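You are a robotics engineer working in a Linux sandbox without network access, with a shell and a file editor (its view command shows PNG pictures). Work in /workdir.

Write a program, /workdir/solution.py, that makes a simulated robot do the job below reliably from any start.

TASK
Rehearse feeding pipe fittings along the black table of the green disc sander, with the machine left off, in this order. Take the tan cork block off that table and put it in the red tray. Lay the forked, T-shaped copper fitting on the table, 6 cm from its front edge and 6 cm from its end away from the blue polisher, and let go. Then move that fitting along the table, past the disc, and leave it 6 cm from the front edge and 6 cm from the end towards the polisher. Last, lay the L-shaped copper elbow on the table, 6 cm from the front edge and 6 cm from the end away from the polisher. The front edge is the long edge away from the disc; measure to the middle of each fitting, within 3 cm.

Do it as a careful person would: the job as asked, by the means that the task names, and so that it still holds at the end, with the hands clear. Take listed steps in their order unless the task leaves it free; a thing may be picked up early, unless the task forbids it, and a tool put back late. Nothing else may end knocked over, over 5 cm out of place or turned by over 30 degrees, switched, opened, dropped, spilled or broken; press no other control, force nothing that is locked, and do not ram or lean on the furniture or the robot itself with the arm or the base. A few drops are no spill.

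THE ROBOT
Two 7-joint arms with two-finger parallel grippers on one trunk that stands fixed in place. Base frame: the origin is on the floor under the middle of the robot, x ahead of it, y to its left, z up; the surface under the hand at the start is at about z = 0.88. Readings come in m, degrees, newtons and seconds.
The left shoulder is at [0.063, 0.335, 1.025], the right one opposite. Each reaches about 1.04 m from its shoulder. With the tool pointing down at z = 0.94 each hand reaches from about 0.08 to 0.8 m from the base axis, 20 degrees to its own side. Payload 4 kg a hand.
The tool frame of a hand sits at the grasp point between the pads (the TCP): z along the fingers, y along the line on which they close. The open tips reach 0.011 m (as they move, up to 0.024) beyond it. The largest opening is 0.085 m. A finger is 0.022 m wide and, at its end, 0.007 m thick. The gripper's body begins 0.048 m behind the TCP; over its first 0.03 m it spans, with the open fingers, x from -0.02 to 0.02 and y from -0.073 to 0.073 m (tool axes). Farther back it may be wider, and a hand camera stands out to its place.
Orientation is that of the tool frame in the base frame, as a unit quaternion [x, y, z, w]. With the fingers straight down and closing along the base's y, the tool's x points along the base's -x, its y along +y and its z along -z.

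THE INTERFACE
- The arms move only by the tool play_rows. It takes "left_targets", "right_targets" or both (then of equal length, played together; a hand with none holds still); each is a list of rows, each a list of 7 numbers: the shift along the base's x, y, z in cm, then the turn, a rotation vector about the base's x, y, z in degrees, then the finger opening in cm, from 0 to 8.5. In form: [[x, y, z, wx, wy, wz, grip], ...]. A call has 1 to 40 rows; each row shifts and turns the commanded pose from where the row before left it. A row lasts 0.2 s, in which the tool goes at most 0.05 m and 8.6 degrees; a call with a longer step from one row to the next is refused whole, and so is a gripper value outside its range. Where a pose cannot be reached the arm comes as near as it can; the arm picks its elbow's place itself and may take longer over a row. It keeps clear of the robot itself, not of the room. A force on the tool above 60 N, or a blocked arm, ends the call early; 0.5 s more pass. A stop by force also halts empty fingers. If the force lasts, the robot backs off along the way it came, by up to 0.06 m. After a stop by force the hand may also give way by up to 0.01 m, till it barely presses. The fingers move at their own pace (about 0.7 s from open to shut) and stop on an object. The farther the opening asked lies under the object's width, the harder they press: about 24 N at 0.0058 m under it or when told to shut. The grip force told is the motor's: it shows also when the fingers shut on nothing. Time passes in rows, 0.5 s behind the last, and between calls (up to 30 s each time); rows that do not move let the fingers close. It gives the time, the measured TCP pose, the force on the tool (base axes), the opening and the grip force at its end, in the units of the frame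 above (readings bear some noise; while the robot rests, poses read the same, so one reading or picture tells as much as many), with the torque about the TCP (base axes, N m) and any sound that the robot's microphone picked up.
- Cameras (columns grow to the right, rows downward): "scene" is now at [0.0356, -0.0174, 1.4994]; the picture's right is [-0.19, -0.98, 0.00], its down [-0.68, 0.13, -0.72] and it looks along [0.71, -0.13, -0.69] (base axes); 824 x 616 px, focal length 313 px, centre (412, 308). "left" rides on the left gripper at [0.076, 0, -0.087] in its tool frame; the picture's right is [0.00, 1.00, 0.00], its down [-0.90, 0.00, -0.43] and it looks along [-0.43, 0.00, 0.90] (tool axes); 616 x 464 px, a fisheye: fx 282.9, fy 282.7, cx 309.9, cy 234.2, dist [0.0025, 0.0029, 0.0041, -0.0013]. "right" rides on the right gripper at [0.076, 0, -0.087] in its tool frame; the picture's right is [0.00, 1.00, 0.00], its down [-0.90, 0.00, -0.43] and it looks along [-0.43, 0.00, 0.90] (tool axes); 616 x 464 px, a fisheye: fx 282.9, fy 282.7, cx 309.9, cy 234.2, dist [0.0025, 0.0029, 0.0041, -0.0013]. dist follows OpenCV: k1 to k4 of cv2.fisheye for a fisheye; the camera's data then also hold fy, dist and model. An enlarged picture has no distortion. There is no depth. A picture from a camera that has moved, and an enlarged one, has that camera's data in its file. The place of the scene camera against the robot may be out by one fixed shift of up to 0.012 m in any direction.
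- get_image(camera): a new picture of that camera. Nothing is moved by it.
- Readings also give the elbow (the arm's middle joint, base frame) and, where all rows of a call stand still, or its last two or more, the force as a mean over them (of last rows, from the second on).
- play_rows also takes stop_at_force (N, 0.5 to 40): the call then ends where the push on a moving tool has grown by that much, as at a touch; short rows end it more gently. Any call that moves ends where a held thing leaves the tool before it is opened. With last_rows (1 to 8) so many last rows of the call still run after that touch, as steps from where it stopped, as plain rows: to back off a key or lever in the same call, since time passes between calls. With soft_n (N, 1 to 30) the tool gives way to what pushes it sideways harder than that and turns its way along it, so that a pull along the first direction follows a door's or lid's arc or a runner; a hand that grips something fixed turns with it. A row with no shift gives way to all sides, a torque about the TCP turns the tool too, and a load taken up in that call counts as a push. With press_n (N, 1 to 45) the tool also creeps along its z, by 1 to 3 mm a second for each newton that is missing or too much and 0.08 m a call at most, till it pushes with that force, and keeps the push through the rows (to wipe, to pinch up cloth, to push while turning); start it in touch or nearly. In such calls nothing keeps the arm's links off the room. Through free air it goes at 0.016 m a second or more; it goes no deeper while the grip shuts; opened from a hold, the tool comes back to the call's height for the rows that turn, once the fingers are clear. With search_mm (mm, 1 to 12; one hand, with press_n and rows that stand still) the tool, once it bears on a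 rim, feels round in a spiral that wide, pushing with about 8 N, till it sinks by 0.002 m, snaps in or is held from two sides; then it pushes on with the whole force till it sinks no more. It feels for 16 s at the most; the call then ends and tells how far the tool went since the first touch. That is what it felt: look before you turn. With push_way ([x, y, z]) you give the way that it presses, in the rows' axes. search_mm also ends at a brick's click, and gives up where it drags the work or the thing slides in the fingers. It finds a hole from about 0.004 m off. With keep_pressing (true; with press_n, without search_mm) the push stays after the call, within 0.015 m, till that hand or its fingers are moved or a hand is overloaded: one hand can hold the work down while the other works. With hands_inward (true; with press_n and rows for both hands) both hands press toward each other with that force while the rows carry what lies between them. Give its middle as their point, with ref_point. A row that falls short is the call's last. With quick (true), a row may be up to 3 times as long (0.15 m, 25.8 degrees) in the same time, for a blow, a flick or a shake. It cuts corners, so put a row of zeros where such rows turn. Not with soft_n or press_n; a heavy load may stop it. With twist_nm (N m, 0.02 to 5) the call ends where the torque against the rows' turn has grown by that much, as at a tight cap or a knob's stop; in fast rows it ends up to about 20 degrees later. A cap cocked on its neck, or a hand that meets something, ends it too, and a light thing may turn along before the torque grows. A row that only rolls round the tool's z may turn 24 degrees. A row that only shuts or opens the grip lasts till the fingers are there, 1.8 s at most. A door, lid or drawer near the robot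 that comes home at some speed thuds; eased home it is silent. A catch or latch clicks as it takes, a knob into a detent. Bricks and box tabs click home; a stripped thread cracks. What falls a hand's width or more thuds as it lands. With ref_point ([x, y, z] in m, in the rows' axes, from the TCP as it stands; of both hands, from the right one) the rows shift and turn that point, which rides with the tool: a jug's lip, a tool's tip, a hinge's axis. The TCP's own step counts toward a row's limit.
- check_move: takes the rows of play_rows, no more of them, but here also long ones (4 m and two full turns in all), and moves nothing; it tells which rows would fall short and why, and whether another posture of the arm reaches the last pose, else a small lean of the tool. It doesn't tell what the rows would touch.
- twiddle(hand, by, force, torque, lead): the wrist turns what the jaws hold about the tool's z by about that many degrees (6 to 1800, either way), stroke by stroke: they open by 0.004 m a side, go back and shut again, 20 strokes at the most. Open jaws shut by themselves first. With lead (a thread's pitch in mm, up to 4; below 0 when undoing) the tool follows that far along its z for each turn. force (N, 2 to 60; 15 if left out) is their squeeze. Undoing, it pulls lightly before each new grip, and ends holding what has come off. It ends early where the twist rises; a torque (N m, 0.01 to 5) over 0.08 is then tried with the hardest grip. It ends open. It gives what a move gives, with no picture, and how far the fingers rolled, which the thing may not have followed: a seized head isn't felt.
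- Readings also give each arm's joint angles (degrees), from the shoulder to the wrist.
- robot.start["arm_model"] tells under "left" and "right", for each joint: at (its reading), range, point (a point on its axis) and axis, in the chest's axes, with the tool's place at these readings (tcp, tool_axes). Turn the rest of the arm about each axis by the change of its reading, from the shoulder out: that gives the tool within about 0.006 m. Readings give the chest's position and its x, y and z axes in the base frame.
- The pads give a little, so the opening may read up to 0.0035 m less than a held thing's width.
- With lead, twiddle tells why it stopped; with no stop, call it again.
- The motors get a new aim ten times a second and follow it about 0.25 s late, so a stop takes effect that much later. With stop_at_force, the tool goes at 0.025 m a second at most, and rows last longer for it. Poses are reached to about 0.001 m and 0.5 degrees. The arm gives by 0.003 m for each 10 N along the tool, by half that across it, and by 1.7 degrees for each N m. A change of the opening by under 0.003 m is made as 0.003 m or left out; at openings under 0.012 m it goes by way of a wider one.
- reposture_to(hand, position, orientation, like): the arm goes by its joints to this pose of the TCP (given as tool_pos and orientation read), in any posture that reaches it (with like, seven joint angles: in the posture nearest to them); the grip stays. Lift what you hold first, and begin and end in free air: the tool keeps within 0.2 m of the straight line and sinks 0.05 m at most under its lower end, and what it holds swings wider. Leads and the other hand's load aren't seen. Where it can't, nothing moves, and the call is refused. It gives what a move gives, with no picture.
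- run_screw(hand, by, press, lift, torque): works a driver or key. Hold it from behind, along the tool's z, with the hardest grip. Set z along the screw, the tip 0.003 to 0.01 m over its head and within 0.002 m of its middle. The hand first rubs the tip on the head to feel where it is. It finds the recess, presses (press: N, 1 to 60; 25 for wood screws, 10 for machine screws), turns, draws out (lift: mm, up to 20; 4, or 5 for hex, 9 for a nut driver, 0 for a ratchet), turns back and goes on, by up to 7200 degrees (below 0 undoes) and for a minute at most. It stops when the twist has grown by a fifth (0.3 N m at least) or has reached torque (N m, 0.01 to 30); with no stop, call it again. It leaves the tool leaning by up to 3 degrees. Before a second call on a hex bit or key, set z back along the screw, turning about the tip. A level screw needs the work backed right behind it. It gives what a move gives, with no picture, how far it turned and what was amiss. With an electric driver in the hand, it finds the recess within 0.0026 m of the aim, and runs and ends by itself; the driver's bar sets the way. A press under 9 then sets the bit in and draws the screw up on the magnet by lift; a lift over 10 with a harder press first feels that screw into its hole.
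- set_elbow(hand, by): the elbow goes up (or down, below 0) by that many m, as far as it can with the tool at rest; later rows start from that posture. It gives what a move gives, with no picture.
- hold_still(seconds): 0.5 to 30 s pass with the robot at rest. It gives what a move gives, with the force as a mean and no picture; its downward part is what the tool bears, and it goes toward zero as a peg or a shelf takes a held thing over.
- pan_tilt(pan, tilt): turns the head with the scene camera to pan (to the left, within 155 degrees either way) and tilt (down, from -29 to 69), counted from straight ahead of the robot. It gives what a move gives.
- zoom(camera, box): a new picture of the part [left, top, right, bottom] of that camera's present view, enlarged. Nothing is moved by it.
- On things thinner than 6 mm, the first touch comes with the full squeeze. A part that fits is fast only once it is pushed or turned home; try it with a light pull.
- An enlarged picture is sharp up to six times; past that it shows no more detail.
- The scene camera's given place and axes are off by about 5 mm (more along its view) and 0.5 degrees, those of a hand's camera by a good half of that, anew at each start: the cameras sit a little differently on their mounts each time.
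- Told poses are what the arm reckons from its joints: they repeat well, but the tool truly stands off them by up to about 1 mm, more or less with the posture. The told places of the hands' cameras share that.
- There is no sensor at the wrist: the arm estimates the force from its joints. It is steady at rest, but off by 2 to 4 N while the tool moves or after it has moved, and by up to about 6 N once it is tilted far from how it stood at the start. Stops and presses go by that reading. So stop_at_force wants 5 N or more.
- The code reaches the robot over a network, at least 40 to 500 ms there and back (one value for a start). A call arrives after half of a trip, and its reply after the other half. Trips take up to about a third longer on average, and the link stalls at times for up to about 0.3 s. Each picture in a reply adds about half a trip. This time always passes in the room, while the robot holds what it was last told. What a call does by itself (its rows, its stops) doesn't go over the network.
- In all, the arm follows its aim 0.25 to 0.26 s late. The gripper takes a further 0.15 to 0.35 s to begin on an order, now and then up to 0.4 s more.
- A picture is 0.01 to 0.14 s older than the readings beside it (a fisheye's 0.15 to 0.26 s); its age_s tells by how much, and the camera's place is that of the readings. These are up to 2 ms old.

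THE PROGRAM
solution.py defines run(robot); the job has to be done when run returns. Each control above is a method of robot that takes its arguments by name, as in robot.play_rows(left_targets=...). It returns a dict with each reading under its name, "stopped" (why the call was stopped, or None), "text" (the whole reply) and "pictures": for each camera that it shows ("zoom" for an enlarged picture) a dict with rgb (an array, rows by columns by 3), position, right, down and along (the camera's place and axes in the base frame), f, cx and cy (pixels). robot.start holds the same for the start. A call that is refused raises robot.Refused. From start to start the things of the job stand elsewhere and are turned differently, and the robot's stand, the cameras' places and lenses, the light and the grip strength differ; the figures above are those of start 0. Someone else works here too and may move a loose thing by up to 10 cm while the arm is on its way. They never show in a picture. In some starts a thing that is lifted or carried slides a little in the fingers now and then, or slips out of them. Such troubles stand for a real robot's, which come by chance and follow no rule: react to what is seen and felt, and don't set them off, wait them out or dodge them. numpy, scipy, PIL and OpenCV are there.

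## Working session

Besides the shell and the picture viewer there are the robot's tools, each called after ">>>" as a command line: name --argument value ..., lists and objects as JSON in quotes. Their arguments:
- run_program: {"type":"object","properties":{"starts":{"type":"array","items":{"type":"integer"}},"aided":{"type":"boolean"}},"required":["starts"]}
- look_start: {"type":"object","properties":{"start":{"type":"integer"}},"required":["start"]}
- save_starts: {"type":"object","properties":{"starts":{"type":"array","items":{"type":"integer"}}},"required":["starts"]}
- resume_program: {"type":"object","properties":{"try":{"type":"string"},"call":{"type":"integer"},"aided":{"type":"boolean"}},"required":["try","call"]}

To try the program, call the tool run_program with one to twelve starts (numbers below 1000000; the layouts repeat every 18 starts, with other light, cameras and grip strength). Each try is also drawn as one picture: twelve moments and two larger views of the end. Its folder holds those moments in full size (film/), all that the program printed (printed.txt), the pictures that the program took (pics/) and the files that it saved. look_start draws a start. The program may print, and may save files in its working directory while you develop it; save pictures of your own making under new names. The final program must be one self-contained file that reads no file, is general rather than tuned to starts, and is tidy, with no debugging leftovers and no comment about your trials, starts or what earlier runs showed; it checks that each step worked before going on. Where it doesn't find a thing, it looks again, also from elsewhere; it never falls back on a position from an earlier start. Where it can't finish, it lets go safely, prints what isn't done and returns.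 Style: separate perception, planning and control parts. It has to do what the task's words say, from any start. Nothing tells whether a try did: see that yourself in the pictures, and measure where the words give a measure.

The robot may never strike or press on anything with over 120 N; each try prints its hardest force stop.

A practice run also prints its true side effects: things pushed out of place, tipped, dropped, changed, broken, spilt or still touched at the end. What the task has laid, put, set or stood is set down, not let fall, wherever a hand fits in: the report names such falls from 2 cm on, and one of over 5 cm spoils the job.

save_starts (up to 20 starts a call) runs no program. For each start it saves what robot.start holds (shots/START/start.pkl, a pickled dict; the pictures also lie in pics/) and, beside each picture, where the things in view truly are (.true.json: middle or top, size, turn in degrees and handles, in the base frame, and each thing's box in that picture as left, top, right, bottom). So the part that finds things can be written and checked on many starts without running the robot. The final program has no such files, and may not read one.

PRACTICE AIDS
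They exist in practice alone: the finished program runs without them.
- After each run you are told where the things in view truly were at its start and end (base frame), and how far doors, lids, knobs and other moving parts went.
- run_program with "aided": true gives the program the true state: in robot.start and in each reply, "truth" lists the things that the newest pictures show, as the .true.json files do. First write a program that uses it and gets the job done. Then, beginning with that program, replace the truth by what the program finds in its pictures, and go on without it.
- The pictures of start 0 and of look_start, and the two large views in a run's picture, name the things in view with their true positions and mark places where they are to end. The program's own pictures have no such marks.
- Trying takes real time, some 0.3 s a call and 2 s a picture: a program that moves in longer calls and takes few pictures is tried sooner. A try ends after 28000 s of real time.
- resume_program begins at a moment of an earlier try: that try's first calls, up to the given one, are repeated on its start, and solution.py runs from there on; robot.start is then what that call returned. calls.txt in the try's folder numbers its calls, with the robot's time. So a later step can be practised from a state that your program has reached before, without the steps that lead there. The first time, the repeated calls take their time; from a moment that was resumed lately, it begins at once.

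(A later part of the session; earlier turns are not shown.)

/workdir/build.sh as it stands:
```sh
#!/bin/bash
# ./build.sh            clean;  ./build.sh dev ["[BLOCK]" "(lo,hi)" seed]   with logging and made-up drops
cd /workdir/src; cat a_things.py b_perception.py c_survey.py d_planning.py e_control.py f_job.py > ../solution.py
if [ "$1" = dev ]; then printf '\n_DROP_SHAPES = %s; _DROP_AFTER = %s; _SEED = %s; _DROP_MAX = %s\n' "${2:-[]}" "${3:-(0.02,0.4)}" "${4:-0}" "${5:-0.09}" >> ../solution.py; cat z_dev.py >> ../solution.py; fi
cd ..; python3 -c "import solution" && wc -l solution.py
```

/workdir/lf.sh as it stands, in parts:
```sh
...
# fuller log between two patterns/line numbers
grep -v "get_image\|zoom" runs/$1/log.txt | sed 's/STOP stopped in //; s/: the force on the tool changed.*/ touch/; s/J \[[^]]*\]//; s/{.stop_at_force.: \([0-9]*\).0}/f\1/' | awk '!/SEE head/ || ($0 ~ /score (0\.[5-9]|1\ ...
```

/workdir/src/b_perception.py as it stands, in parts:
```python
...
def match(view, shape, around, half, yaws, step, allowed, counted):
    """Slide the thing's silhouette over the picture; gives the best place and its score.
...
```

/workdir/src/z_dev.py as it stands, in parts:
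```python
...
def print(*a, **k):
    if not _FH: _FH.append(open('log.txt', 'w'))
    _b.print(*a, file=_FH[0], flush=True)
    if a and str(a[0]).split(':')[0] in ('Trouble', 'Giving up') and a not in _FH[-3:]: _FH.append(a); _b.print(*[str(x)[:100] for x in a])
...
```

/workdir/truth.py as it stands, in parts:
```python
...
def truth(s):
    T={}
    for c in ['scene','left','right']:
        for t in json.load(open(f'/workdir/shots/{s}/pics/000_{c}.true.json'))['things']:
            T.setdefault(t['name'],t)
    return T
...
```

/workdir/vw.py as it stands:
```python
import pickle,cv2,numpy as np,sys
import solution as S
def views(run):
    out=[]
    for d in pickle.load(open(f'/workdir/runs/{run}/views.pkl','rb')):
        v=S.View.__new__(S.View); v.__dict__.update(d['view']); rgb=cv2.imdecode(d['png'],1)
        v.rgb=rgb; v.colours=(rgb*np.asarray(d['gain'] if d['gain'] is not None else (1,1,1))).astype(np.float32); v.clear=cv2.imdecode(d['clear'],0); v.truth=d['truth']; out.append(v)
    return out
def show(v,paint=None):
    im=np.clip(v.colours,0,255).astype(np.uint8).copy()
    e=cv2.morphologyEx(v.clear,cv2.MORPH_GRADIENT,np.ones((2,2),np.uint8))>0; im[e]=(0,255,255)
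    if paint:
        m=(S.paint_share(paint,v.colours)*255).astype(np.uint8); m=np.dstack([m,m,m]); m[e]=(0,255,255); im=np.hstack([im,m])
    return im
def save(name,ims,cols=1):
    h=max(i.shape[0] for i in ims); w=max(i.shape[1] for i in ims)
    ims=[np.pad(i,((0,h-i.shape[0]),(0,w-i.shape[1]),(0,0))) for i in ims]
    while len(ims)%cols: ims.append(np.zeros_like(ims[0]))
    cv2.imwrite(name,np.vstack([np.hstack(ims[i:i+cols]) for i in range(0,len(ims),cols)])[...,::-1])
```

```bash
cd /workdir; ./build.sh dev; grep -n "#2[34] " runs/015_start129/log.txt | cut -c1-420; sed -n 22,26p runs/015_start129/calls.txt | cut -c1-600
```

```text
1333 solution.py
29:  #23 t51 r n5  pos [0.5552, -0.0042, 1.1759] w 0.0580 F [0.6, 2.4, 0.0] J [20, 32, -43, 49, 35, 90, -43] 
30:  #24 t53 r n13  pos [0.5073, -0.1685, 1.1543] w 0.0044 F [-1.3, 3.1, 0.4] J [-26, 16, -59, 78, 14, 73, -1] STOP stopped in row 8 (right hand): the held thing left the tool; the commanded pose is now the measured one heard: thud
22 49.1 s check_move
23 50.8 s play_rows
24 53.1 s play_rows
25 54.9 s play_rows
26 55.1 s check_move
```

>>> run_program --starts '[129,114]' --aided true

```text
start 129: the program ran to its end; ended at 163 s after 89 calls; force stops 0; side effects: none; picture: runs/016_start129/film.png
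truly, at the start (base frame, m): cork sanding block middle [0.614, -0.003, 1.094], turned 8.0 degrees; red knob tray middle [0.468, -0.296, 0.897], turned -90.0 degrees; copper tee middle [0.488, 0.048, 0.889], turned -22.0 degrees; sander table top [0.61, 0.05, 1.08], turned -90.0 degrees; copper elbow middle [0.513, 0.26, 0.889], turned -133.0 degrees; dull salvaged pull middle [0.409, -0.017, 0.9], turned -92.0 degrees; sanding disc middle [0.701, 0.05, 1.1], turned to 0.0 degrees (shut 0.0, open 360.0); disc sander start button middle [0.603, 0.132, 0.93], slid to -0.0 (shut 0.0, open 0.003); disc sander stop button middle [0.603, 0.088, 0.93], slid to -0.0 (shut 0.0, open 0.003); oak offcut middle [0.428, 0.393, 0.891], turned -89.0 degrees
truly, at the end (base frame, m): cork sanding block middle [0.468, -0.298, 0.898], turned 47.0 degrees; red knob tray middle [0.468, -0.296, 0.897], turned -90.0 degrees; copper tee middle [0.602, -0.03, 1.089], turned 15.0 degrees; sander table top [0.61, 0.05, 1.08], turned -90.0 degrees; copper elbow middle [0.596, 0.139, 1.089], turned -138.0 degrees; oak offcut middle [0.428, 0.393, 0.891], turned -89.0 degrees
truly, parts that move: sanding disc turns from 0 (shut) to 360 (open) degrees: 0 at the start, 0 to 0 on the way, 0 at the end; disc sander start button slides from 0 (shut) to 3 (open) mm: -0 at the start, -0 to -0 on the way, -0 at the end; disc sander stop button slides from 0 (shut) to 3 (open) mm: -0 at the start, -0 to -0 on the way, -0 at the end; polisher switch turns from -25 (shut) to 25 (open) degrees: -25 at the start, -25 to -25 on the way, -25 at the end; polishing mop turns from 0 (shut) to 360 (open) degrees: 0 at the start, 0 to 0 on the way, 0 at the end; clamps drawer slides from 0 (shut) to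 306 (open) mm: 0 at the start, 0 to 0 on the way, 0 at the end; spanners drawer slides from 0 (shut) to 306 (open) mm: 0 at the start, 0 to 0 on the way, 0 at the end; hinge borer cup bit turns from 0 (shut) to 360 (open) degrees: 0 at the start, 0 to 0 on the way, 0 at the end

start 114: the program ran to its end; ended at 196 s after 95 calls; force stops 0; side effects: none; picture: runs/016_start114/film.png
truly, at the start (base frame, m): cork sanding block middle [0.533, 0.199, 1.094], turned 138.0 degrees; red knob tray middle [0.429, -0.327, 0.897], turned 92.0 degrees; copper tee middle [0.432, -0.114, 0.889], turned -36.0 degrees; sander table top [0.56, 0.15, 1.08], turned -90.0 degrees; copper elbow middle [0.447, 0.312, 0.889], turned -131.0 degrees; dull salvaged pull middle [0.359, -0.144, 0.9], turned -92.0 degrees; oak offcut middle [0.378, 0.493, 0.891], turned -89.0 degrees; sanding disc middle [0.651, 0.15, 1.1], turned to 0.0 degrees (shut 0.0, open 360.0); hinge borer head middle [0.668, 0.72, 1.154], slid to -0.0 (shut 0.0, open 0.06); polisher switch middle [0.555, -0.32, 0.933], turned to -25.0 degrees (shut -25.0, open 25.0); hinge borer cup bit middle [0.63, 0.72, 1.007], turned to 0.0 degrees (shut 0.0, open 360.0)
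truly, at the end (base frame, m): cork sanding block middle [0.432, -0.326, 0.898], turned 138.0 degrees; red knob tray middle [0.429, -0.327, 0.897], turned 92.0 degrees; copper tee middle [0.553, 0.063, 1.089], turned -59.0 degrees; sander table top [0.56, 0.15, 1.08], turned -90.0 degrees; copper elbow middle [0.546, 0.235, 1.089], turned -140.0 degrees; oak offcut middle [0.378, 0.493, 0.891], turned -89.0 degrees; tan tack cloth middle [0.432, -0.647, 0.883], its own corners [[0.339, -0.736, 0.883], [0.516, -0.741, 0.883], [0.523, -0.564, 0.883], [0.346, -0.559, 0.884]], 100% lying open
truly, parts that move: sanding disc turns from 0 (shut) to 360 (open) degrees: 0 at the start, 0 to 0 on the way, 0 at the end; hinge borer head slides from 0 (shut) to 60 (open) mm: -0 at the start, -0 to -0 on the way, -0 at the end; polisher switch turns from -25 (shut) to 25 (open) degrees: -25 at the start, -25 to -25 on the way, -25 at the end; hinge borer cup bit turns from 0 (shut) to 360 (open) degrees: 0 at the start, 0 to 0 on the way, 0 at the end; disc sander stop button slides from 0 (shut) to 3 (open) mm: -0 at the start, -0 to -0 on the way, -0 at the end; disc sander start button slides from 0 (shut) to 3 (open) mm: -0 at the start, -0 to -0 on the way, -0 at the end; polishing mop turns from 0 (shut) to 360 (open) degrees: 0 at the start, 0 to 0 on the way, 0 at the end; clamps drawer slides from 0 (shut) to 306 (open) mm: 0 at the start, 0 to 0 on the way, 0 at the end
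```

```bash
cd /workdir; grep -h "PLAN.*cork\|#2[0-9] t" runs/016_start129/log.txt | head -9 | cut -c1-170;  grep -h "#2[0-4] t" runs/015_start129/log.txt | cut -c1-170; grep -h "#3[7-9] t\|#4[01] t\|#5[5-8] t" runs/013_start113/log.txt | cut -c1-130; echo; grep -l "heard" runs/*/log.txt | tr '\n' ' '; python3 - <<'E'
import re,glob
# height at which the set-down touch came, against the height of the pinch: shows slides in the fingers
for f in sorted(glob.glob('/workdir/runs/*/log.txt')):
    L=open(f).read().split('\n'); out=[]; pin=None; name=None
    for l in L:
        if 'PLAN' in l: name=l.split()[3]
        m=re.match(r'  #\d+ t\d+ . n(\d+) (.*?) ?pos \[(.*?)\] w ([\d.]+)',l)
        if not m: continue
        z=float(m[3].split(',')[2]); w=float(m[4])
        if m[1]=='1' and w<.06 and prevf: pin=z-(1.08 if z>1 else .88)
        if 'STOP' in l and 'stop_at_force' in l and pin is not None:
            h=z-(1.08 if z>1 else .884); 
            if abs(h-pin)>.0045: out.append('%s %+.0f'%(name,1e3*(h-pin)))
            pin=None
        prevf='stop_at_force' in l
    if out: print(f.split('/')[-2],out)
E
```

```text
    PLAN right cork block hold 0.000 0.000 w 0.058 pitch 20 goal 0.471 -0.289 407
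  #20 t46 r n1  pos [0.6105, -0.0043, 1.1101] w 0.0580 F [0.0, 1.2, 2.8] J [17, 38, -42, 51, 38, 82, -42] 
  #21 t48 r n4  pos [0.6047, -0.004, 1.1314] w 0.0580 F [-0.8, 2.4, -1.4] J [18, 37, -42, 48, 38, 85, -41] 
  #23 t50 r n5  pos [0.5541, -0.0039, 1.1767] w 0.0580 F [-0.6, 1.4, -1.1] J [20, 31, -42, 49, 36, 90, -43] 
  #24 t53 r n13  pos [0.4703, -0.2919, 1.1395] w 0.0580 F [-1.0, 4.3, -0.2] J [-65, 12, -71, 87, -1, 73, 42] 
  #25 t55 r n8  pos [0.4682, -0.2899, 0.9783] w 0.0580 F [0.0, 2.2, 1.1] J [-55, 21, -63, 111, 7, 44, 38] 
  #27 t57 r n4  pos [0.4655, -0.3002, 0.9683] w 0.0580 F [-1.5, 2.3, 0.5] J [-56, 21, -63, 112, 7, 42, 39] 
  #28 t60 r n10 {'stop_at_force': 7.0} pos [0.4666, -0.3004, 0.9235] w 0.0580 F [-0.1, 2.3, 0.6] J [-50, 25, -57, 117, 12, 34, 36] 
  #29 t62 r n13 {'stop_at_force': 7.0} pos [0.4658, -0.3003, 0.9145] w 0.0580 F [-1.7, 2.2, 0.7] J [-50, 26, -56, 118, 13, 32, 36] STOP stopped in row 8 (right hand): the
  #20 t47 r n1  pos [0.6118, -0.0043, 1.1088] w 0.0580 F [0.1, 2.5, 1.1] J [17, 38, -42, 51, 38, 82, -42] 
  #21 t48 r n4  pos [0.6052, -0.004, 1.1304] w 0.0580 F [0.3, 1.3, -0.3] J [18, 37, -42, 48, 38, 85, -41] 
  #23 t51 r n5  pos [0.5552, -0.0042, 1.1759] w 0.0580 F [0.6, 2.4, 0.0] J [20, 32, -43, 49, 35, 90, -43] 
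  #24 t53 r n13  pos [0.5073, -0.1685, 1.1543] w 0.0044 F [-1.3, 3.1, 0.4] J [-26, 16, -59, 78, 14, 73, -1] STOP stopped in row 8 (right hand): the held thing left the to
  #37 t97 l n1  pos [0.4526, -0.1339, 0.9098] w 0.0584 F [-0.6, 1.5, 0.1] J [37, 49, -43, 73, 54, 72, -99] 
  #38 t99 l n4  pos [0.4527, -0.1335, 0.932] w 0.0584 F [0.1, 0.8, -1.5] J [37, 47, -44, 71, 53, 74, -97] 
  #40 t102 l n5  pos [0.5034, -0.1333, 0.9763] w 0.0584 F [-1.1, 0.2, -0.9] J [36, 49, -45, 59, 52, 81, -86] 
  #41 t104 l n17  pos [0.486, -0.2103, 0.9768] w 0.0028 F [-0.6, 1.3, 0.0] J [39, 54, -51, 50, 54, 80, -61] STOP stopped in row 8 
  #55 t137 r n1  pos [0.4152, -0.1079, 0.9083] w 0.0580 F [0.3, -1.5, 1.3] J [6, 32, -47, 103, 38, 61, -123] 
  #56 t139 r n4  pos [0.4149, -0.1082, 0.9308] w 0.0580 F [0.5, -1.6, 0.6] J [5, 30, -48, 101, 36, 64, -120] 
  #58 t141 r n4  pos [0.415, -0.1087, 0.9759] w 0.0449 F [0.6, -1.0, -0.3] J [4, 26, -50, 97, 32, 70, -115] STOP stopped in row 4 

runs/013_start115/log.txt runs/015_start125/log.txt runs/015_start129/log.txt 009_start9 ['block +7']
010_start15 ['block +16']
011_start103 ['block +6']
011_start108 ['block +16']
014_start121 ['block +6']
015_start127 ['block +7']
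016_start114 ['block +6']
```

```bash
cd /workdir; cat > slid.py <<'E'
import re,glob,collections
R=collections.defaultdict(list)
for f in sorted(glob.glob('/workdir/runs/*/log.txt')):
    L=open(f).read().split('\n'); pin=None; name=None; prevf=False
    for l in L:
        if 'PLAN' in l: q=l.split(); name=(q[3],abs(float(q[5])) if q[3]=='block' else float(q[8]),int(q[10]))
        if 'Trouble' in l: pin=None
        m=re.match(r'  #\d+ t\d+ . n(\d+) (.*?) ?pos \[(.*?)\] w ([\d.]+)',l)
        if not m: continue
        z=float(m[3].split(',')[2]); w=float(m[4])
        if m[1]=='1' and w<.06 and prevf: pin=z-(1.08 if z>1 else .88)
        if 'STOP' in l and 'stop_at_force' in l and pin is not None:
            h=z-(1.08 if z>1 else .884); R[name].append('%s:%+.0f'%(f.split('/')[-2].split('start')[1],1e3*(h-pin)) if abs(h-pin)>.003 else '.'); pin=None
        prevf='stop_at_force' in l
for k in sorted(R): print(k,' '.join(R[k]))
E
python3 slid.py
```

```text
('block', 0.0, 10) . .
('block', 0.0, 20) . . 6:+4 . . . . . 103:+6 . 111:+4 . . 121:+6 . .
('block', 0.0, 30) . . 15:+16 108:+16 . . . .
('block', 0.01, 20) . 9:+7 . 101:+4 . 105:+4 . . 114:+6
('block', 0.02, 0) .
('block', 0.02, 20) .
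('block', 0.03, 0) .
('block', 0.03, 20) . . . .
('block', 0.03, 30) 127:+7
('elbow', 0.018, -30) . . . . . .
('elbow', 0.018, -15) . . . . . . . . .
('elbow', 0.018, 10) . . . . .
('elbow', 0.018, 20) . . . . . . . . . . . . . . . . . .
('elbow', 0.018, 30) . . . .
('tee', 0.039, -30) . .
('tee', 0.039, -15) . . . . . .
('tee', 0.039, 10) . . . . . . .
('tee', 0.039, 20) . . . . . . . . . .
('tee', 0.039, 30) .
('tee', 0.039, 40) . . . .
('tee', 0.039, 50) . .
('tee', 0.056, -15) . . . .
('tee', 0.056, 10) .
('tee', 0.056, 20) . . .
('tee', 0.056, 30) .
('tee', 0.056, 40) . . .
```

```bash
cd /workdir; for r in 011_start108 010_start15 011_start103 016_start114; do echo $r; grep -v "SEE head\|get_image\|zoom" runs/$r/log.txt | awk '/PLAN.*cork/{p=1} /Now: lay/{exit} p' | tail -13 | grep -v "n[45] \|n1 .* w 0.08" | sed 's/STOP stopped in //; s/: the force on the tool changed.*/ touch/;s/{.stop_at_force.: \([0-9]*\).0}/f\1/' | cut -c1-150; done
```

```text
011_start108
  #19 t48 l n7 f7 pos [0.6087, 0.1181, 1.1095] w 0.0803 F [1.9, 1.6, 1.9] J [-6, 22, -28, 76, -5, 57, 32] 
  #20 t50 l n1  pos [0.6085, 0.118, 1.1097] w 0.0580 F [1.3, 1.9, 1.4] J [-6, 22, -28, 76, -5, 57, 32] 
  #24 t60 l n19  pos [0.4563, -0.346, 1.0242] w 0.0580 F [-0.6, 1.5, 1.7] J [51, 50, -22, 43, 18, 58, -2] 
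    SEE hand red tray z0.880 (0.497 -0.353 71) score 0.92 err -0 -2 yaw -0 (true [0.497, -0.351, 0.897] tilt 0)
  #28 t68 l n9 f7 pos [0.4948, -0.3502, 0.9292] w 0.0580 F [-1.4, 2.5, 8.7] J [48, 57, -23, 46, 20, 48, -1] 
  #29 t70 l n16 f7 pos [0.4952, -0.3503, 0.9292] w 0.0580 F [0.3, 2.5, 2.8] J [48, 57, -22, 47, 20, 48, -1] row 6 (left hand) touch
  #31 t75 l n10  pos [0.4734, -0.3094, 1.007] w 0.0800 F [-0.2, 2.2, 2.9] J [45, 47, -24, 53, 18, 52, -1] 
    SEE hand cork block z0.884 (0.493 -0.354 116) score 0.93 err -1 -4 yaw 0 (true [0.494, -0.35, 0.898] tilt 0)
010_start15
    SEE hand cork block z1.080 (0.502 -0.049 131) score 0.91 err -1 2 yaw -0 (true [0.503, -0.051, 1.094] tilt 0)
  #18 t41 l n3  pos [0.4886, -0.0325, 1.1408] w 0.0803 F [0.0, -1.0, 1.4] J [3, 19, -48, 80, 15, 57, -1] 
  #19 t44 l n8 f7 pos [0.4998, -0.0455, 1.1092] w 0.0803 F [-0.3, -1.0, 2.3] J [5, 21, -46, 82, 17, 52, -3] 
  #20 t46 l n1  pos [0.4999, -0.0456, 1.1093] w 0.0580 F [-0.6, -1.4, 2.5] J [5, 21, -46, 82, 17, 52, -3] 
  #24 t53 l n17  pos [0.3399, -0.4099, 0.9784] w 0.0580 F [0.7, 0.4, 2.5] J [58, 54, -36, 46, 41, 57, -25] 
    SEE hand red tray z0.880 (0.343 -0.416 72) score 0.98 err -1 1 yaw -0 (true [0.344, -0.417, 0.897] tilt 0)
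  #26 t55 l n3  pos [0.3413, -0.4124, 0.9683] w 0.0580 F [0.7, -0.6, 0.6] J [58, 56, -36, 45, 41, 57, -24] 
  #27 t58 l n9 f7 pos [0.3418, -0.413, 0.9296] w 0.0580 F [0.0, -1.2, 2.7] J [58, 57, -34, 51, 42, 51, -27] row 9 (left hand) touch
  #29 t62 l n10  pos [0.3212, -0.3713, 1.0068] w 0.0801 F [1.1, -1.6, 2.2] J [56, 47, -36, 57, 39, 54, -27] 
    SEE hand cork block z0.884 (0.342 -0.417 115) score 0.89 err -1 1 yaw -2 (true [0.343, -0.418, 0.898] tilt 0)
011_start103
  #19 t40 l n8 f7 pos [0.5428, 0.1237, 1.1093] w 0.0804 F [-1.0, -0.3, -1.0] J [3, 27, -49, 72, 39, 83, -73] 
  #20 t42 l n1  pos [0.5424, 0.1236, 1.1093] w 0.0580 F [0.7, -0.4, -1.0] J [3, 27, -49, 72, 39, 83, -73] 
  #24 t48 l n13  pos [0.3777, -0.072, 1.1395] w 0.0580 F [0.7, 0.0, -1.8] J [19, 25, -62, 74, 38, 82, -55] 
  #25 t50 l n8  pos [0.4268, -0.0727, 0.9778] w 0.0580 F [1.3, 0.4, -1.4] J [18, 34, -55, 91, 49, 59, -64] 
    SEE hand red tray z0.880 (0.424 -0.075 7) score 0.94 err 0 0 yaw -1 (true [0.424, -0.075, 0.897] tilt 0)
  #27 t52 l n3  pos [0.4211, -0.0732, 0.9686] w 0.0580 F [1.7, 0.5, -0.9] J [19, 34, -55, 93, 49, 58, -65] 
  #28 t54 l n10 f7 pos [0.4211, -0.0748, 0.9235] w 0.0580 F [1.5, 0.2, 1.6] J [21, 37, -52, 97, 55, 53, -71] 
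  #29 t56 l n13 f7 pos [0.4208, -0.0746, 0.9195] w 0.0580 F [1.2, 0.2, -0.2] J [21, 38, -51, 97, 55, 53, -72] row 5 (left hand) touch
  #31 t60 l n10  pos [0.393, -0.0622, 1.0043] w 0.0800 F [0.6, 0.6, -1.6] J [17, 29, -58, 94, 46, 61, -66] 
    SEE hand cork block z0.884 (0.422 -0.075 158) score 0.93 err 1 -0 yaw 0 (true [0.421, -0.075, 0.898] tilt 0)
016_start114
  #25 t57 l n8 f7 pos [0.566, 0.1476, 1.1099] w 0.0803 F [0.2, -0.9, 0.2] J [-4, 20, -29, 75, 3, 67, 19] 
  #26 t60 l n1  pos [0.5654, 0.1475, 1.1097] w 0.0579 F [0.2, -0.5, -0.4] J [-5, 19, -29, 76, 3, 66, 19] 
  #29 t64 l n7  pos [0.4494, 0.1478, 1.1896] w 0.0579 F [0.8, -1.6, -1.1] J [-8, 3, -30, 80, -5, 77, 20] 
  #30 t69 l n19  pos [0.424, -0.3179, 1.0234] w 0.0579 F [-0.4, -1.6, -0.8] J [56, 53, -27, 32, 31, 78, -29] 
    SEE hand red tray z0.880 (0.432 -0.325 92) score 0.96 err 3 2 yaw -0 (true [0.429, -0.327, 0.897] tilt 0)
  #33 t73 l n3  pos [0.423, -0.3163, 0.9676] w 0.0579 F [-0.7, -1.8, -1.5] J [54, 54, -28, 42, 33, 70, -33] 
  #34 t76 l n9 f7 pos [0.4225, -0.3164, 0.924] w 0.0579 F [0.9, -0.8, 0.3] J [53, 55, -27, 49, 34, 63, -35] 
  #35 t78 l n13 f7 pos [0.4224, -0.3163, 0.9193] w 0.0579 F [0.2, -0.9, 0.4] J [53, 54, -26, 50, 34, 61, -36] row 8 (left hand) touch
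  #37 t83 l n10  pos [0.3987, -0.2955, 1.0036] w 0.0800 F [-0.3, -1.5, -0.9] J [54, 47, -27, 49, 31, 70, -35] 
    SEE hand cork block z0.884 (0.432 -0.324 138) score 0.95 err 0 2 yaw 0 (true [0.432, -0.326, 0.898] tilt 0)
```

```bash
cd /workdir; python3 - <<'E'
from vw import *
ims=[]
for r in ('011_start108','010_start15','011_start103','016_start114','014_start121','016_start129','011_start102','014_start118'):
    V=views(r)
    for v in V:
        t=v.truth.get('cork sanding block')
        if v.fisheye is not None and t and .93<t['centre'][2]<1.0:
            print(r,t['centre'],t['tilt'],t['yaw'],t['foot_top_z']); ims.append(np.clip(v.colours,0,255).astype(np.uint8)[150:,130:490]); break
save('/tmp/a.png',ims,4)
E
```

```text
011_start108 [0.508, -0.347, 0.947] 4 116.0 [0.929, 0.964]
010_start15 [0.343, -0.416, 0.947] 1 -63.0 [0.932, 0.962]
011_start103 [0.428, -0.073, 0.956] 4 156.0 [0.938, 0.973]
016_start114 [0.432, -0.326, 0.958] 3 138.0 [0.941, 0.975]
014_start121 [0.421, -0.073, 0.958] 2 156.0 [0.942, 0.973]
016_start129 [0.47, -0.287, 0.962] 0 47.0 [0.948, 0.977]
011_start102 [0.472, -0.181, 0.962] 0 130.0 [0.947, 0.976]
014_start118 [0.385, -0.308, 0.964] 0 -44.0 [0.95, 0.978]
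```

View /tmp/a.png

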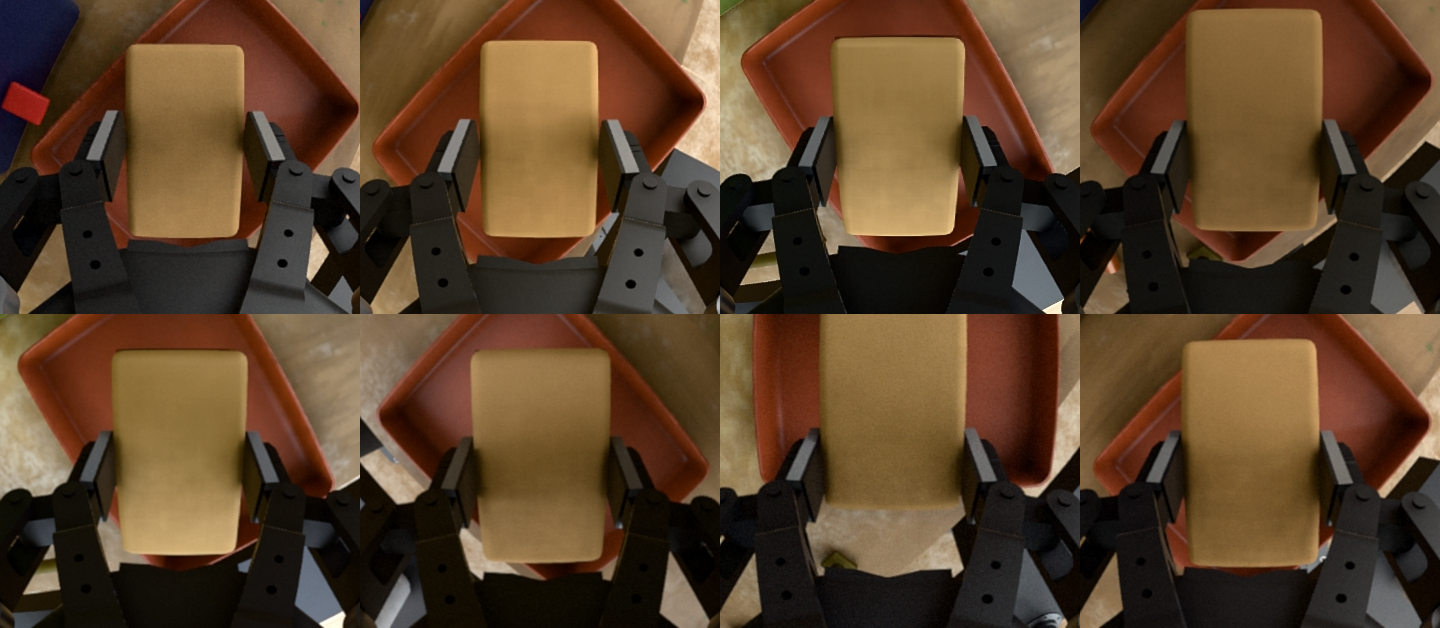

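```bash
cd /workdir && wc -l src/*.py && cat build.sh && cat src/a_things.py
```

```text
  160 src/a_things.py
  164 src/b_perception.py
  134 src/c_survey.py
  301 src/d_planning.py
  148 src/e_control.py
  340 src/f_job.py
   84 src/z_dev.py
 1331 total
#!/bin/bash
# ./build.sh            clean;  ./build.sh dev ["[BLOCK]" "(lo,hi)" seed]   with logging and made-up drops
cd /workdir/src; cat a_things.py b_perception.py c_survey.py d_planning.py e_control.py f_job.py > ../solution.py
if [ "$1" = dev ]; then printf '\n_DROP_SHAPES = %s; _DROP_AFTER = %s; _SEED = %s; _DROP_MAX = %s\n' "${2:-[]}" "${3:-(0.02,0.4)}" "${4:-0}" "${5:-0.09}" >> ../solution.py; cat z_dev.py >> ../solution.py; fi
cd ..; python3 -c "import solution" && wc -l solution.py
"""Rehearse feeding pipe fittings along the table of the disc sander.

Parts, in this order: the things of the job, perception, planning, control, the job.
Lengths are in metres and angles in radians, in the base frame unless said otherwise.
"""
from dataclasses import dataclass, replace
from itertools import product

import cv2
import numpy as np
from scipy.spatial import cKDTree
from scipy.spatial.transform import Rotation

DEG = np.pi / 180
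SIDES = ("left", "right")


class Trouble(Exception):
    """A step went wrong in a way that a new look and a new try may mend."""


class Slipped(Trouble):
    """The held thing has left the fingers."""


class Lost(Trouble):
    """A thing that is needed isn't seen from anywhere."""


def other(side):
    return SIDES[side == "left"]


def wrap(angle, period=2 * np.pi):
    return (angle + period / 2) % period - period / 2


def turned(points, angle):
    """Points (2D or 3D) turned about the vertical."""
    out = np.array(points, float)
    x, y = out[..., 0].copy(), out[..., 1].copy()
    out[..., 0] = x * np.cos(angle) - y * np.sin(angle)
    out[..., 1] = x * np.sin(angle) + y * np.cos(angle)
    return out


def ramp(value, zero, one):
    return np.clip((value - zero) / (one - zero), 0, 1)


# ======================================================================================
# The things of the job
# ======================================================================================

BENCH_HEIGHT = 0.88
TABLE_OVER_BENCH = 0.20
TABLE_DEPTH, TABLE_LENGTH = 0.147, 0.29
BENCH_FRONT = -0.255        # the bench's front edge, from the middle of the sander's table
EDGE_DISTANCE = 0.06        # of a laid fitting from the table's front edge and from its end
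PIPE_RADIUS = 0.00875
TRAY_FLOOR = 0.004


@dataclass(frozen=True)
class Place:
    """Where a thing lies: its middle, the height of what bears it, and its turn."""
    x: float
    y: float
    z: float
    yaw: float

    @property
    def point(self):
        return np.array([self.x, self.y, self.z])

    def to_base(self, points):
        return turned(points, self.yaw) + self.point

    def to_local(self, points):
        return turned(np.asarray(points) - self.point, -self.yaw)

    def distance(self, other):
        return float(np.linalg.norm(self.point - other.point))


@dataclass(frozen=True)
class Hold:
    """A way to pinch a thing, in its own frame; the jaws close across the heading."""
    x: float
    y: float
    heading: float
    width: float
    tip_gap: float
    cost: float = 0.0


@dataclass(frozen=True, eq=False)
class Shape:
    name: str
    paint: str          # the colour that marks it in a picture
    size: tuple
    period: float       # it looks the same after this turn
    slices: tuple       # level outlines (n x 3) that together make up the painted body
    holds: tuple = ()
    least_shown: float = 0.75      # so much of it has to show in a picture to be sure of it

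    @property
    def radius(self):
        return np.hypot(*self.size[:2]) / 2


def level(outline, height):
    return np.c_[outline, np.full(len(outline), height)]


def slab(length, width, bottom, top):
    outline = np.array([[1, 1], [-1, 1], [-1, -1], [1, -1]]) * [length / 2, width / 2]
    return tuple(level(outline, height) for height in np.linspace(bottom, top, 10))


def pipe(line):
    """The slices of a pipe that lies along a centre line."""
    line = np.array(line)
    normals = turned(np.gradient(line, axis=0), np.pi / 2)
    normals /= np.linalg.norm(normals, axis=1, keepdims=True)
    slices = []
    for angle in np.linspace(-75, 75, 7) * DEG:
        side = normals * PIPE_RADIUS * np.cos(angle)
        outline = np.vstack([line + side, (line - side)[::-1]])
        slices.append(level(outline, PIPE_RADIUS * (1 + np.sin(angle))))
    return tuple(slices)


def elbow_line(corner=0.0135, leg=0.036, bend=0.0145):
    arc = [(corner - bend + bend * np.cos(a), -corner + bend + bend * np.sin(a))
           for a in np.linspace(-90, 0, 9) * DEG]
    return [(corner - leg, -corner), *arc, (corner, leg - corner)]


TABLE = Shape("sander's table", "black", (TABLE_DEPTH, TABLE_LENGTH, 0.0), np.pi,
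              slab(TABLE_DEPTH, TABLE_LENGTH, -0.009, 0.0), least_shown=0.5)
TRAY = Shape("red tray", "red", (0.2, 0.15, 0.035), np.pi, slab(0.198, 0.148, 0.003, 0.035), least_shown=0.3)
BLOCK = Shape("cork block", "cork", (0.1, 0.058, 0.028), np.pi, slab(0.095, 0.054, 0.013, 0.027),
              tuple(Hold(x, 0.0, 0.0, 0.058, 0.007, 1500 * x * x)
                    for x in np.linspace(-0.03, 0.03, 7)), least_shown=0.55)
BLOCK_ON_BENCH = replace(BLOCK, paint="cork on wood", least_shown=0.75)
BLOCK_UPSIDE_DOWN = replace(BLOCK, paint="sandpaper", slices=slab(0.099, 0.057, 0.017, 0.028), least_shown=0.75)
TEE = Shape("copper tee", "copper", (0.056, 0.039, 0.018), 2 * np.pi,
            pipe([(-0.028, -0.0105), (0.028, -0.0105)]) + pipe([(0, -0.0105), (0, 0.0195)]),
            (Hold(0.0, 0.0, 0.0, 0.039, 0.0025), Hold(0.0, -0.0095, np.pi / 2, 0.056, 0.0025, 0.3)))
ELBOW = Shape("copper elbow", "copper", (0.045, 0.045, 0.018), 2 * np.pi, pipe(elbow_line()),
              (Hold(-0.0135, -0.0135, 0.0, 0.0175, 0.0025),
               Hold(0.0135, 0.0135, np.pi / 2, 0.0175, 0.0025)))


def finger_tip(width):
    """How far the finger tips reach beyond the TCP at this opening."""
    return np.sqrt(0.0575 ** 2 - (width / 2 - 0.0055) ** 2) - 0.033
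```

```bash
cd /workdir && cat src/b_perception.py
```

```text
# ======================================================================================
# Perception
# ======================================================================================

BENCH_COLOUR = np.array([150.0, 122.0, 86.0])     # pictures are balanced to this bench colour
GLINT = 0.007                                     # gaps in a paint up to this wide are glints


def paint_share(paint, colours):
    """How surely (0 to 1) each balanced colour is the named paint."""
    red, green, blue = np.moveaxis(colours, -1, 0)
    redness = red - 1.78 * green + 0.78 * blue
    yellowness = green - blue
    if paint == "copper":
        lit, shaded = ramp(redness, 14, 26), ramp(red - 1.23 * green, 22, 34)
        return np.maximum(lit, shaded) * ramp(red, 70, 90)
    if paint == "red":
        return np.maximum(ramp(redness, 22, 38), ramp(red / (green + 4), 1.6, 1.85))
    if paint == "cork":
        return ramp(yellowness, 20, 32) * ramp(redness, 26, 16) * ramp(redness, -32, -20)
    if paint == "cork on wood":
        woody, warmth = paint_share("cork", colours), red - blue
        of_wood = max(np.average(warmth, weights=woody + 1e-6), 30)
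        return woody * ramp(warmth / of_wood, 1.12, 1.28) * ramp(warmth / (red + 1), 0.41, 0.45)
    if paint == "sandpaper":
        return ramp(redness, 10, 20)
    if paint == "black":
        return ramp(red, 115, 85) * ramp(yellowness, 32, 20) * ramp(blue - red, 28, 16)
    if paint == "green":
        return ramp(green - red, 2, 12) * ramp(yellowness, 15, 30)
    if paint == "blue":
        return ramp(blue - red, 10, 22)
    if paint == "not bench":
        return np.maximum.reduce([ramp(red, 104, 90), ramp(green, 172, 186), ramp(redness, 14, 26)])
    raise ValueError(paint)


class View:
    """A picture with its camera: tells the colour that a point in the room is seen in."""

    def __init__(self, picture, shift=(0, 0, 0), gain=(1, 1, 1)):
        self.colours = (picture["rgb"] * np.asarray(gain)).astype(np.float32)
        self.origin = np.asarray(picture["position"]) + shift
        self.axes = np.array([picture["right"], picture["down"], picture["along"]])
        self.focal = np.array([picture["f"], picture.get("fy", picture["f"])])
        self.centre = np.array([picture["cx"], picture["cy"]])
        self.fisheye = picture["dist"] if picture.get("model") == "fisheye" else None
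        self.clear = np.ones(self.colours.shape[:2], np.uint8)
        if self.fisheye is not None:
            rows, columns = np.indices(self.clear.shape)
            self.clear[np.hypot(columns - self.centre[0], rows - self.centre[1]) > 1.04 * self.focal[0]] = 0

    def project(self, points):
        local = (np.asarray(points) - self.origin) @ self.axes.T
        if self.fisheye is None:
            return local[..., :2] / np.maximum(local[..., 2:], 1e-3) * self.focal + self.centre
        off_axis = np.hypot(local[..., 0], local[..., 1]) + 1e-9
        angle = np.minimum(np.arctan2(off_axis, local[..., 2]), 1.5)
        radius = angle * np.polyval([*self.fisheye[::-1], 1.0], angle ** 2)
        return local[..., :2] * (radius / off_axis)[..., None] * self.focal + self.centre

    def hide(self, points, margin=3):
        """Leave out the part of the picture that the body round these points covers."""
        hull = cv2.convexHull(np.clip(self.project(points), -3000, 3000).astype(np.int32))
        cv2.fillPoly(self.clear, [hull], 0)
        cv2.polylines(self.clear, [hull], True, 0, 2 * margin)

    def hide_fingers(self, tcp, axes, width):
        tip, inner = finger_tip(width), width / 2
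        boxes = [((-0.02, 0.02), (-0.07, 0.07), (-0.09, -0.046))]
        for side in (1, -1):
            boxes.append(((-0.011, 0.011), (side * inner, side * (inner + 0.009)), (tip - 0.045, tip)))
            boxes.append(((-0.02, 0.02), (side * inner, side * (inner + 0.032)), (-0.07, tip - 0.038)))
        for box in boxes:
            points = np.array(list(product(*(np.linspace(*span, 4) for span in box))))
            self.hide(points @ axes.T + tcp)

    def sample(self, points):
        """Colours at a 2D array of points, and whether each of them is in plain view."""
        pixels = self.project(points).astype(np.float32)
        return (cv2.remap(self.colours, pixels, None, cv2.INTER_LINEAR),
                cv2.remap(self.clear, pixels, None, cv2.INTER_NEAREST) > 0)

    def cast(self, points, height):
        """Where the lines of sight through these points meet a level plane."""
        rays = points - self.origin
        return self.origin + rays * ((height - self.origin[2]) / rays[..., 2:])


def level_grid(x, y, z, half, step):
    """Points on a level plane round (x, y); rows go along x and columns along y."""
    xs, ys = (np.arange(-n, n + 1) * step for n in np.ceil(np.asarray(half) / step).astype(int))
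    return np.stack(np.meshgrid(x + xs, y + ys, [z], indexing="ij"), -1)[:, :, 0]


def disc(radius):
    size = 2 * int(round(radius)) + 1
    return cv2.getStructuringElement(cv2.MORPH_ELLIPSE, (size, size))


def colour_gain(view, points):
    """The factors that balance a camera, from points of which most lie on the bare bench."""
    colours, clear = view.sample(points)
    return BENCH_COLOUR / np.median(colours[clear], axis=0)


def silhouette(view, shape, place, grid):
    """Which points of a level grid the thing covers, as this camera sees it."""
    step = grid[1, 0, 0] - grid[0, 0, 0]
    mask = np.zeros(grid.shape[:2], np.uint8)
    for outline in shape.slices:
        cells = (view.cast(place.to_base(outline), grid[0, 0, 2]) - grid[0, 0])[:, 1::-1] / step
        cv2.fillPoly(mask, [np.round(cells * 16).astype(np.int32)], 1, shift=4)
    return mask


def match(view, shape, around, half, yaws, step, allowed, counted):
    """Slide the thing's silhouette over the picture; gives the best place and its score.

    The score is 1 where a band inside the silhouette's outline has the thing's paint and one outside has none.
    allowed(points) tells where its middle may lie, counted(points) which parts of the picture count.
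    """
    height = around.z + np.mean([outline[0, 2] for outline in shape.slices])
    band = max(2, round(min(0.25 * shape.radius, 0.02) / step))
    extent = shape.radius + shape.size[2] + band * step
    patch = level_grid(around.x, around.y, height, (extent, extent), step)
    margin = len(patch) // 2
    area = level_grid(around.x, around.y, height, np.add(half, margin * step), step)
    colours, clear = view.sample(area)
    share = cv2.morphologyEx(paint_share(shape.paint, colours), cv2.MORPH_CLOSE, disc(GLINT / 2 / step))
    clear &= counted(area)
    evidence = ((2 * share - 1) * clear).astype(np.float32)
    middles = area[margin:-margin, margin:-margin]
    barred = ~allowed(middles)
    best, best_sum, best_score = around, -1.0, -1.0
    for yaw in yaws:
        inside = silhouette(view, shape, replace(around, yaw=yaw), patch)
        ring, rim = cv2.dilate(inside, disc(band)) - inside, inside - cv2.erode(inside, disc(1.4 * band))
        template = (rim / rim.sum() - ring / ring.sum()).astype(np.float32) / 2
        sums = cv2.matchTemplate(evidence, template, cv2.TM_CCORR)
        sums[barred] = -1
        row, column = np.unravel_index(sums.argmax(), sums.shape)
        if sums[row, column] > best_sum:
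            shown = np.sum(np.abs(template) * clear[row:row + len(patch), column:column + len(patch)])
            best, best_sum = Place(*middles[row, column, :2], around.z, yaw), sums[row, column]
            best_score = float(best_sum / max(shown, shape.least_shown))
    return best, best_score


def everywhere(points):
    return np.ones(points.shape[:-1], bool)


def find(view, shape, around, half, allowed=everywhere, counted=everywhere):
    """Search for the thing within half (x, y) of a place, from coarse to fine."""
    step, turn = shape.radius / 16, 10 * DEG
    place, score = match(view, shape, around, half, np.arange(0, shape.period, turn), step, allowed, counted)
    for finer in (2.5, 2.5):
        yaws = place.yaw + np.linspace(-turn, turn, 9)
        place, score = match(view, shape, place, (2 * step, 2 * step), yaws, step / finer, allowed, counted)
        step, turn = step / finer, turn / 4
    return place, score
```

```bash
cd /workdir && cat src/c_survey.py
```

```text
@dataclass
class Layout:
    """What is known of the room. The table's frame has x towards the disc."""
    table: Place
    polisher_y: float       # along the table, from its middle
    things: dict
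    clutter: np.ndarray     # points (n x 2) of the bench that other low things cover

    @property
    def bench_height(self):
        return self.table.z - TABLE_OVER_BENCH

    def spot(self, towards_polisher):
        """The place on the table that is 6 cm from its front edge and from one of its ends."""
        end = np.sign(self.polisher_y) * (1 if towards_polisher else -1)
        local = [EDGE_DISTANCE - TABLE_DEPTH / 2, end * (TABLE_LENGTH / 2 - EDGE_DISTANCE), 0]
        return Place(*self.table.to_base(local), self.table.yaw)

    def over_table(self, points, margin=0.0):
        local = np.abs(self.table.to_local(points))
        return (local[..., 0] < TABLE_DEPTH / 2 + margin) & (local[..., 1] < TABLE_LENGTH / 2 + margin)

    def over_tray(self, points, margin=0.0):
        if TRAY not in self.things:
            return ~everywhere(points)
        local = np.abs(self.things[TRAY].to_local(points))
        return (local[..., 0] < TRAY.size[0] / 2 + margin) & (local[..., 1] < TRAY.size[1] / 2 + margin)

    def over_free_bench(self, points):
        """Whether points lie over the bench, in front of the machines or between them."""
        x, y, _ = np.moveaxis(self.table.to_local(points), -1, 0)
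        in_front = (x < -0.02) & (y * np.sign(self.polisher_y) > -0.35) | (x < -0.11)
        between = (x < 0.12) & (np.abs(y) > 0.14) & (np.abs(y) < 0.35)
        return (x > BENCH_FRONT) & (np.abs(y) < 0.8) & (in_front | between)

    def is_on_table(self, place):
        return abs(place.z - self.table.z) < 0.02

    def in_tray(self, shape):
        place = self.things.get(shape)
        return place is not None and not self.is_on_table(place) and self.over_tray(place.point, -0.025)


SURE, TABLE_SURE = 0.55, 0.4       # the least score of a sighting; the glossy table scores lower


def painted_points(view, paint, grid):
    colours, clear = view.sample(grid)
    mask = ((paint_share(paint, colours) > 0.5) & clear).astype(np.uint8)
    return grid[cv2.morphologyEx(mask, cv2.MORPH_OPEN, disc(1)) > 0]


def find_table(view, around, half, counted=everywhere):
    """The black table, with the x of its frame pointing away from the robot."""
    place, score = find(view, TABLE, around, half, counted=counted)
    return replace(place, yaw=wrap(place.yaw, np.pi)), score


def measure_table(view, rough):
    """The table by its front edge and its ends; its back edge is lost in the disc's shade."""
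    return find_table(view, rough, (0.04, 0.04), lambda points: rough.to_local(points)[..., 0] < 0.04)


def find_machines(view):
    """The table at the green sander and the offset of the blue polisher along it, or None."""
    height = BENCH_HEIGHT + TABLE_OVER_BENCH
    green = painted_points(view, "green", level_grid(0.55, 0.0, height, (0.3, 0.6), 0.005))
    if len(green) < 100:
        return None
    front = green[green[:, 0] <= np.percentile(green[:, 0], 10)]
    table, score = find_table(view, Place(*np.median(front, axis=0) + [0.13, 0, 0], 0.0), (0.12, 0.12))
    blue = painted_points(view, "blue", level_grid(table.x + 0.05, table.y, height - 0.06, (0.12, 0.8), 0.005))
    if score < TABLE_SURE or len(blue) < 100:
        return None
    return table, float(np.median(table.to_local(blue)[:, 1]))


def search_zones(view, layout, shape, around):
    """Tests for where a thing's middle may lie at around's height, and for the parts of the picture that count."""
    def behind_table(points, margin):
        return layout.over_table(view.cast(points, layout.table.z), margin)

    def behind_tray(points):
        at_rim = view.cast(points, layout.bench_height + TRAY.size[2])
        return layout.over_tray(points, 0.008) | layout.over_tray(at_rim, 0.008)

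    if layout.is_on_table(around):
        return lambda points: layout.over_table(points, 0.005), lambda points: behind_table(points, -0.002)
    if shape is BLOCK:
        return layout.over_tray, everywhere
    if shape.paint in ("copper", "sandpaper"):
        return layout.over_free_bench, lambda points: ~behind_table(points, 0.01) & ~behind_tray(points)
    return layout.over_free_bench, lambda points: ~behind_table(points, 0.01)


def find_thing(view, layout, shape, around, half):
    """The best sighting of a loose thing on the surface at around's height, with its score."""
    looks = (BLOCK, BLOCK_ON_BENCH, BLOCK_UPSIDE_DOWN) if shape is BLOCK else (shape,)
    place, score = max((find(view, look, around, half, *search_zones(view, layout, look, around)) for look in looks),
                       key=lambda sighting: sighting[1])
    rival = {TEE: ELBOW, ELBOW: TEE}.get(shape)
    allowed, counted = search_zones(view, layout, shape, around)
    if rival and find(view, rival, place, (0.02, 0.02), allowed, counted)[1] > score:
        def elsewhere(points):
            return allowed(points) & (np.linalg.norm((points - place.point)[..., :2], axis=-1) > 0.03)
        return find(view, shape, around, half, elsewhere, counted)
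    return place, score


def find_anywhere(view, layout, shape):
    """Where on the bench or the table a loose thing lies, or None."""
    bench = Place(*layout.table.to_base([-0.07, 0, -TABLE_OVER_BENCH]), 0)
    sightings = [find_thing(view, layout, shape, bench, (0.2, 0.7))]
    if shape is not TRAY:
        sightings.append(find_thing(view, layout, shape, layout.table, (0.09, 0.16)))
    place, score = max(sightings, key=lambda sighting: sighting[1])
    return place if score > SURE else None


def find_clutter(view, layout):
    """Points of the bench that things other than those of the job stand on."""
    grid = level_grid(layout.table.x - 0.1, layout.table.y, layout.bench_height + 0.02, (0.2, 0.7), 0.003)
    points = painted_points(view, "not bench", grid)
    keep = layout.over_free_bench(points - [0.015, 0, 0]) & layout.over_free_bench(points)
    keep &= ~layout.over_table(view.cast(points, layout.table.z), 0.01) & ~layout.over_tray(points, 0.025)
    for shape, place in layout.things.items():
        if shape is not TRAY and not layout.is_on_table(place):
            local = np.abs(place.to_local(points))[:, :2]
            keep &= np.any(local > np.array(shape.size[:2]) / 2 + 0.01, axis=1)
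    return points[keep, :2]
```

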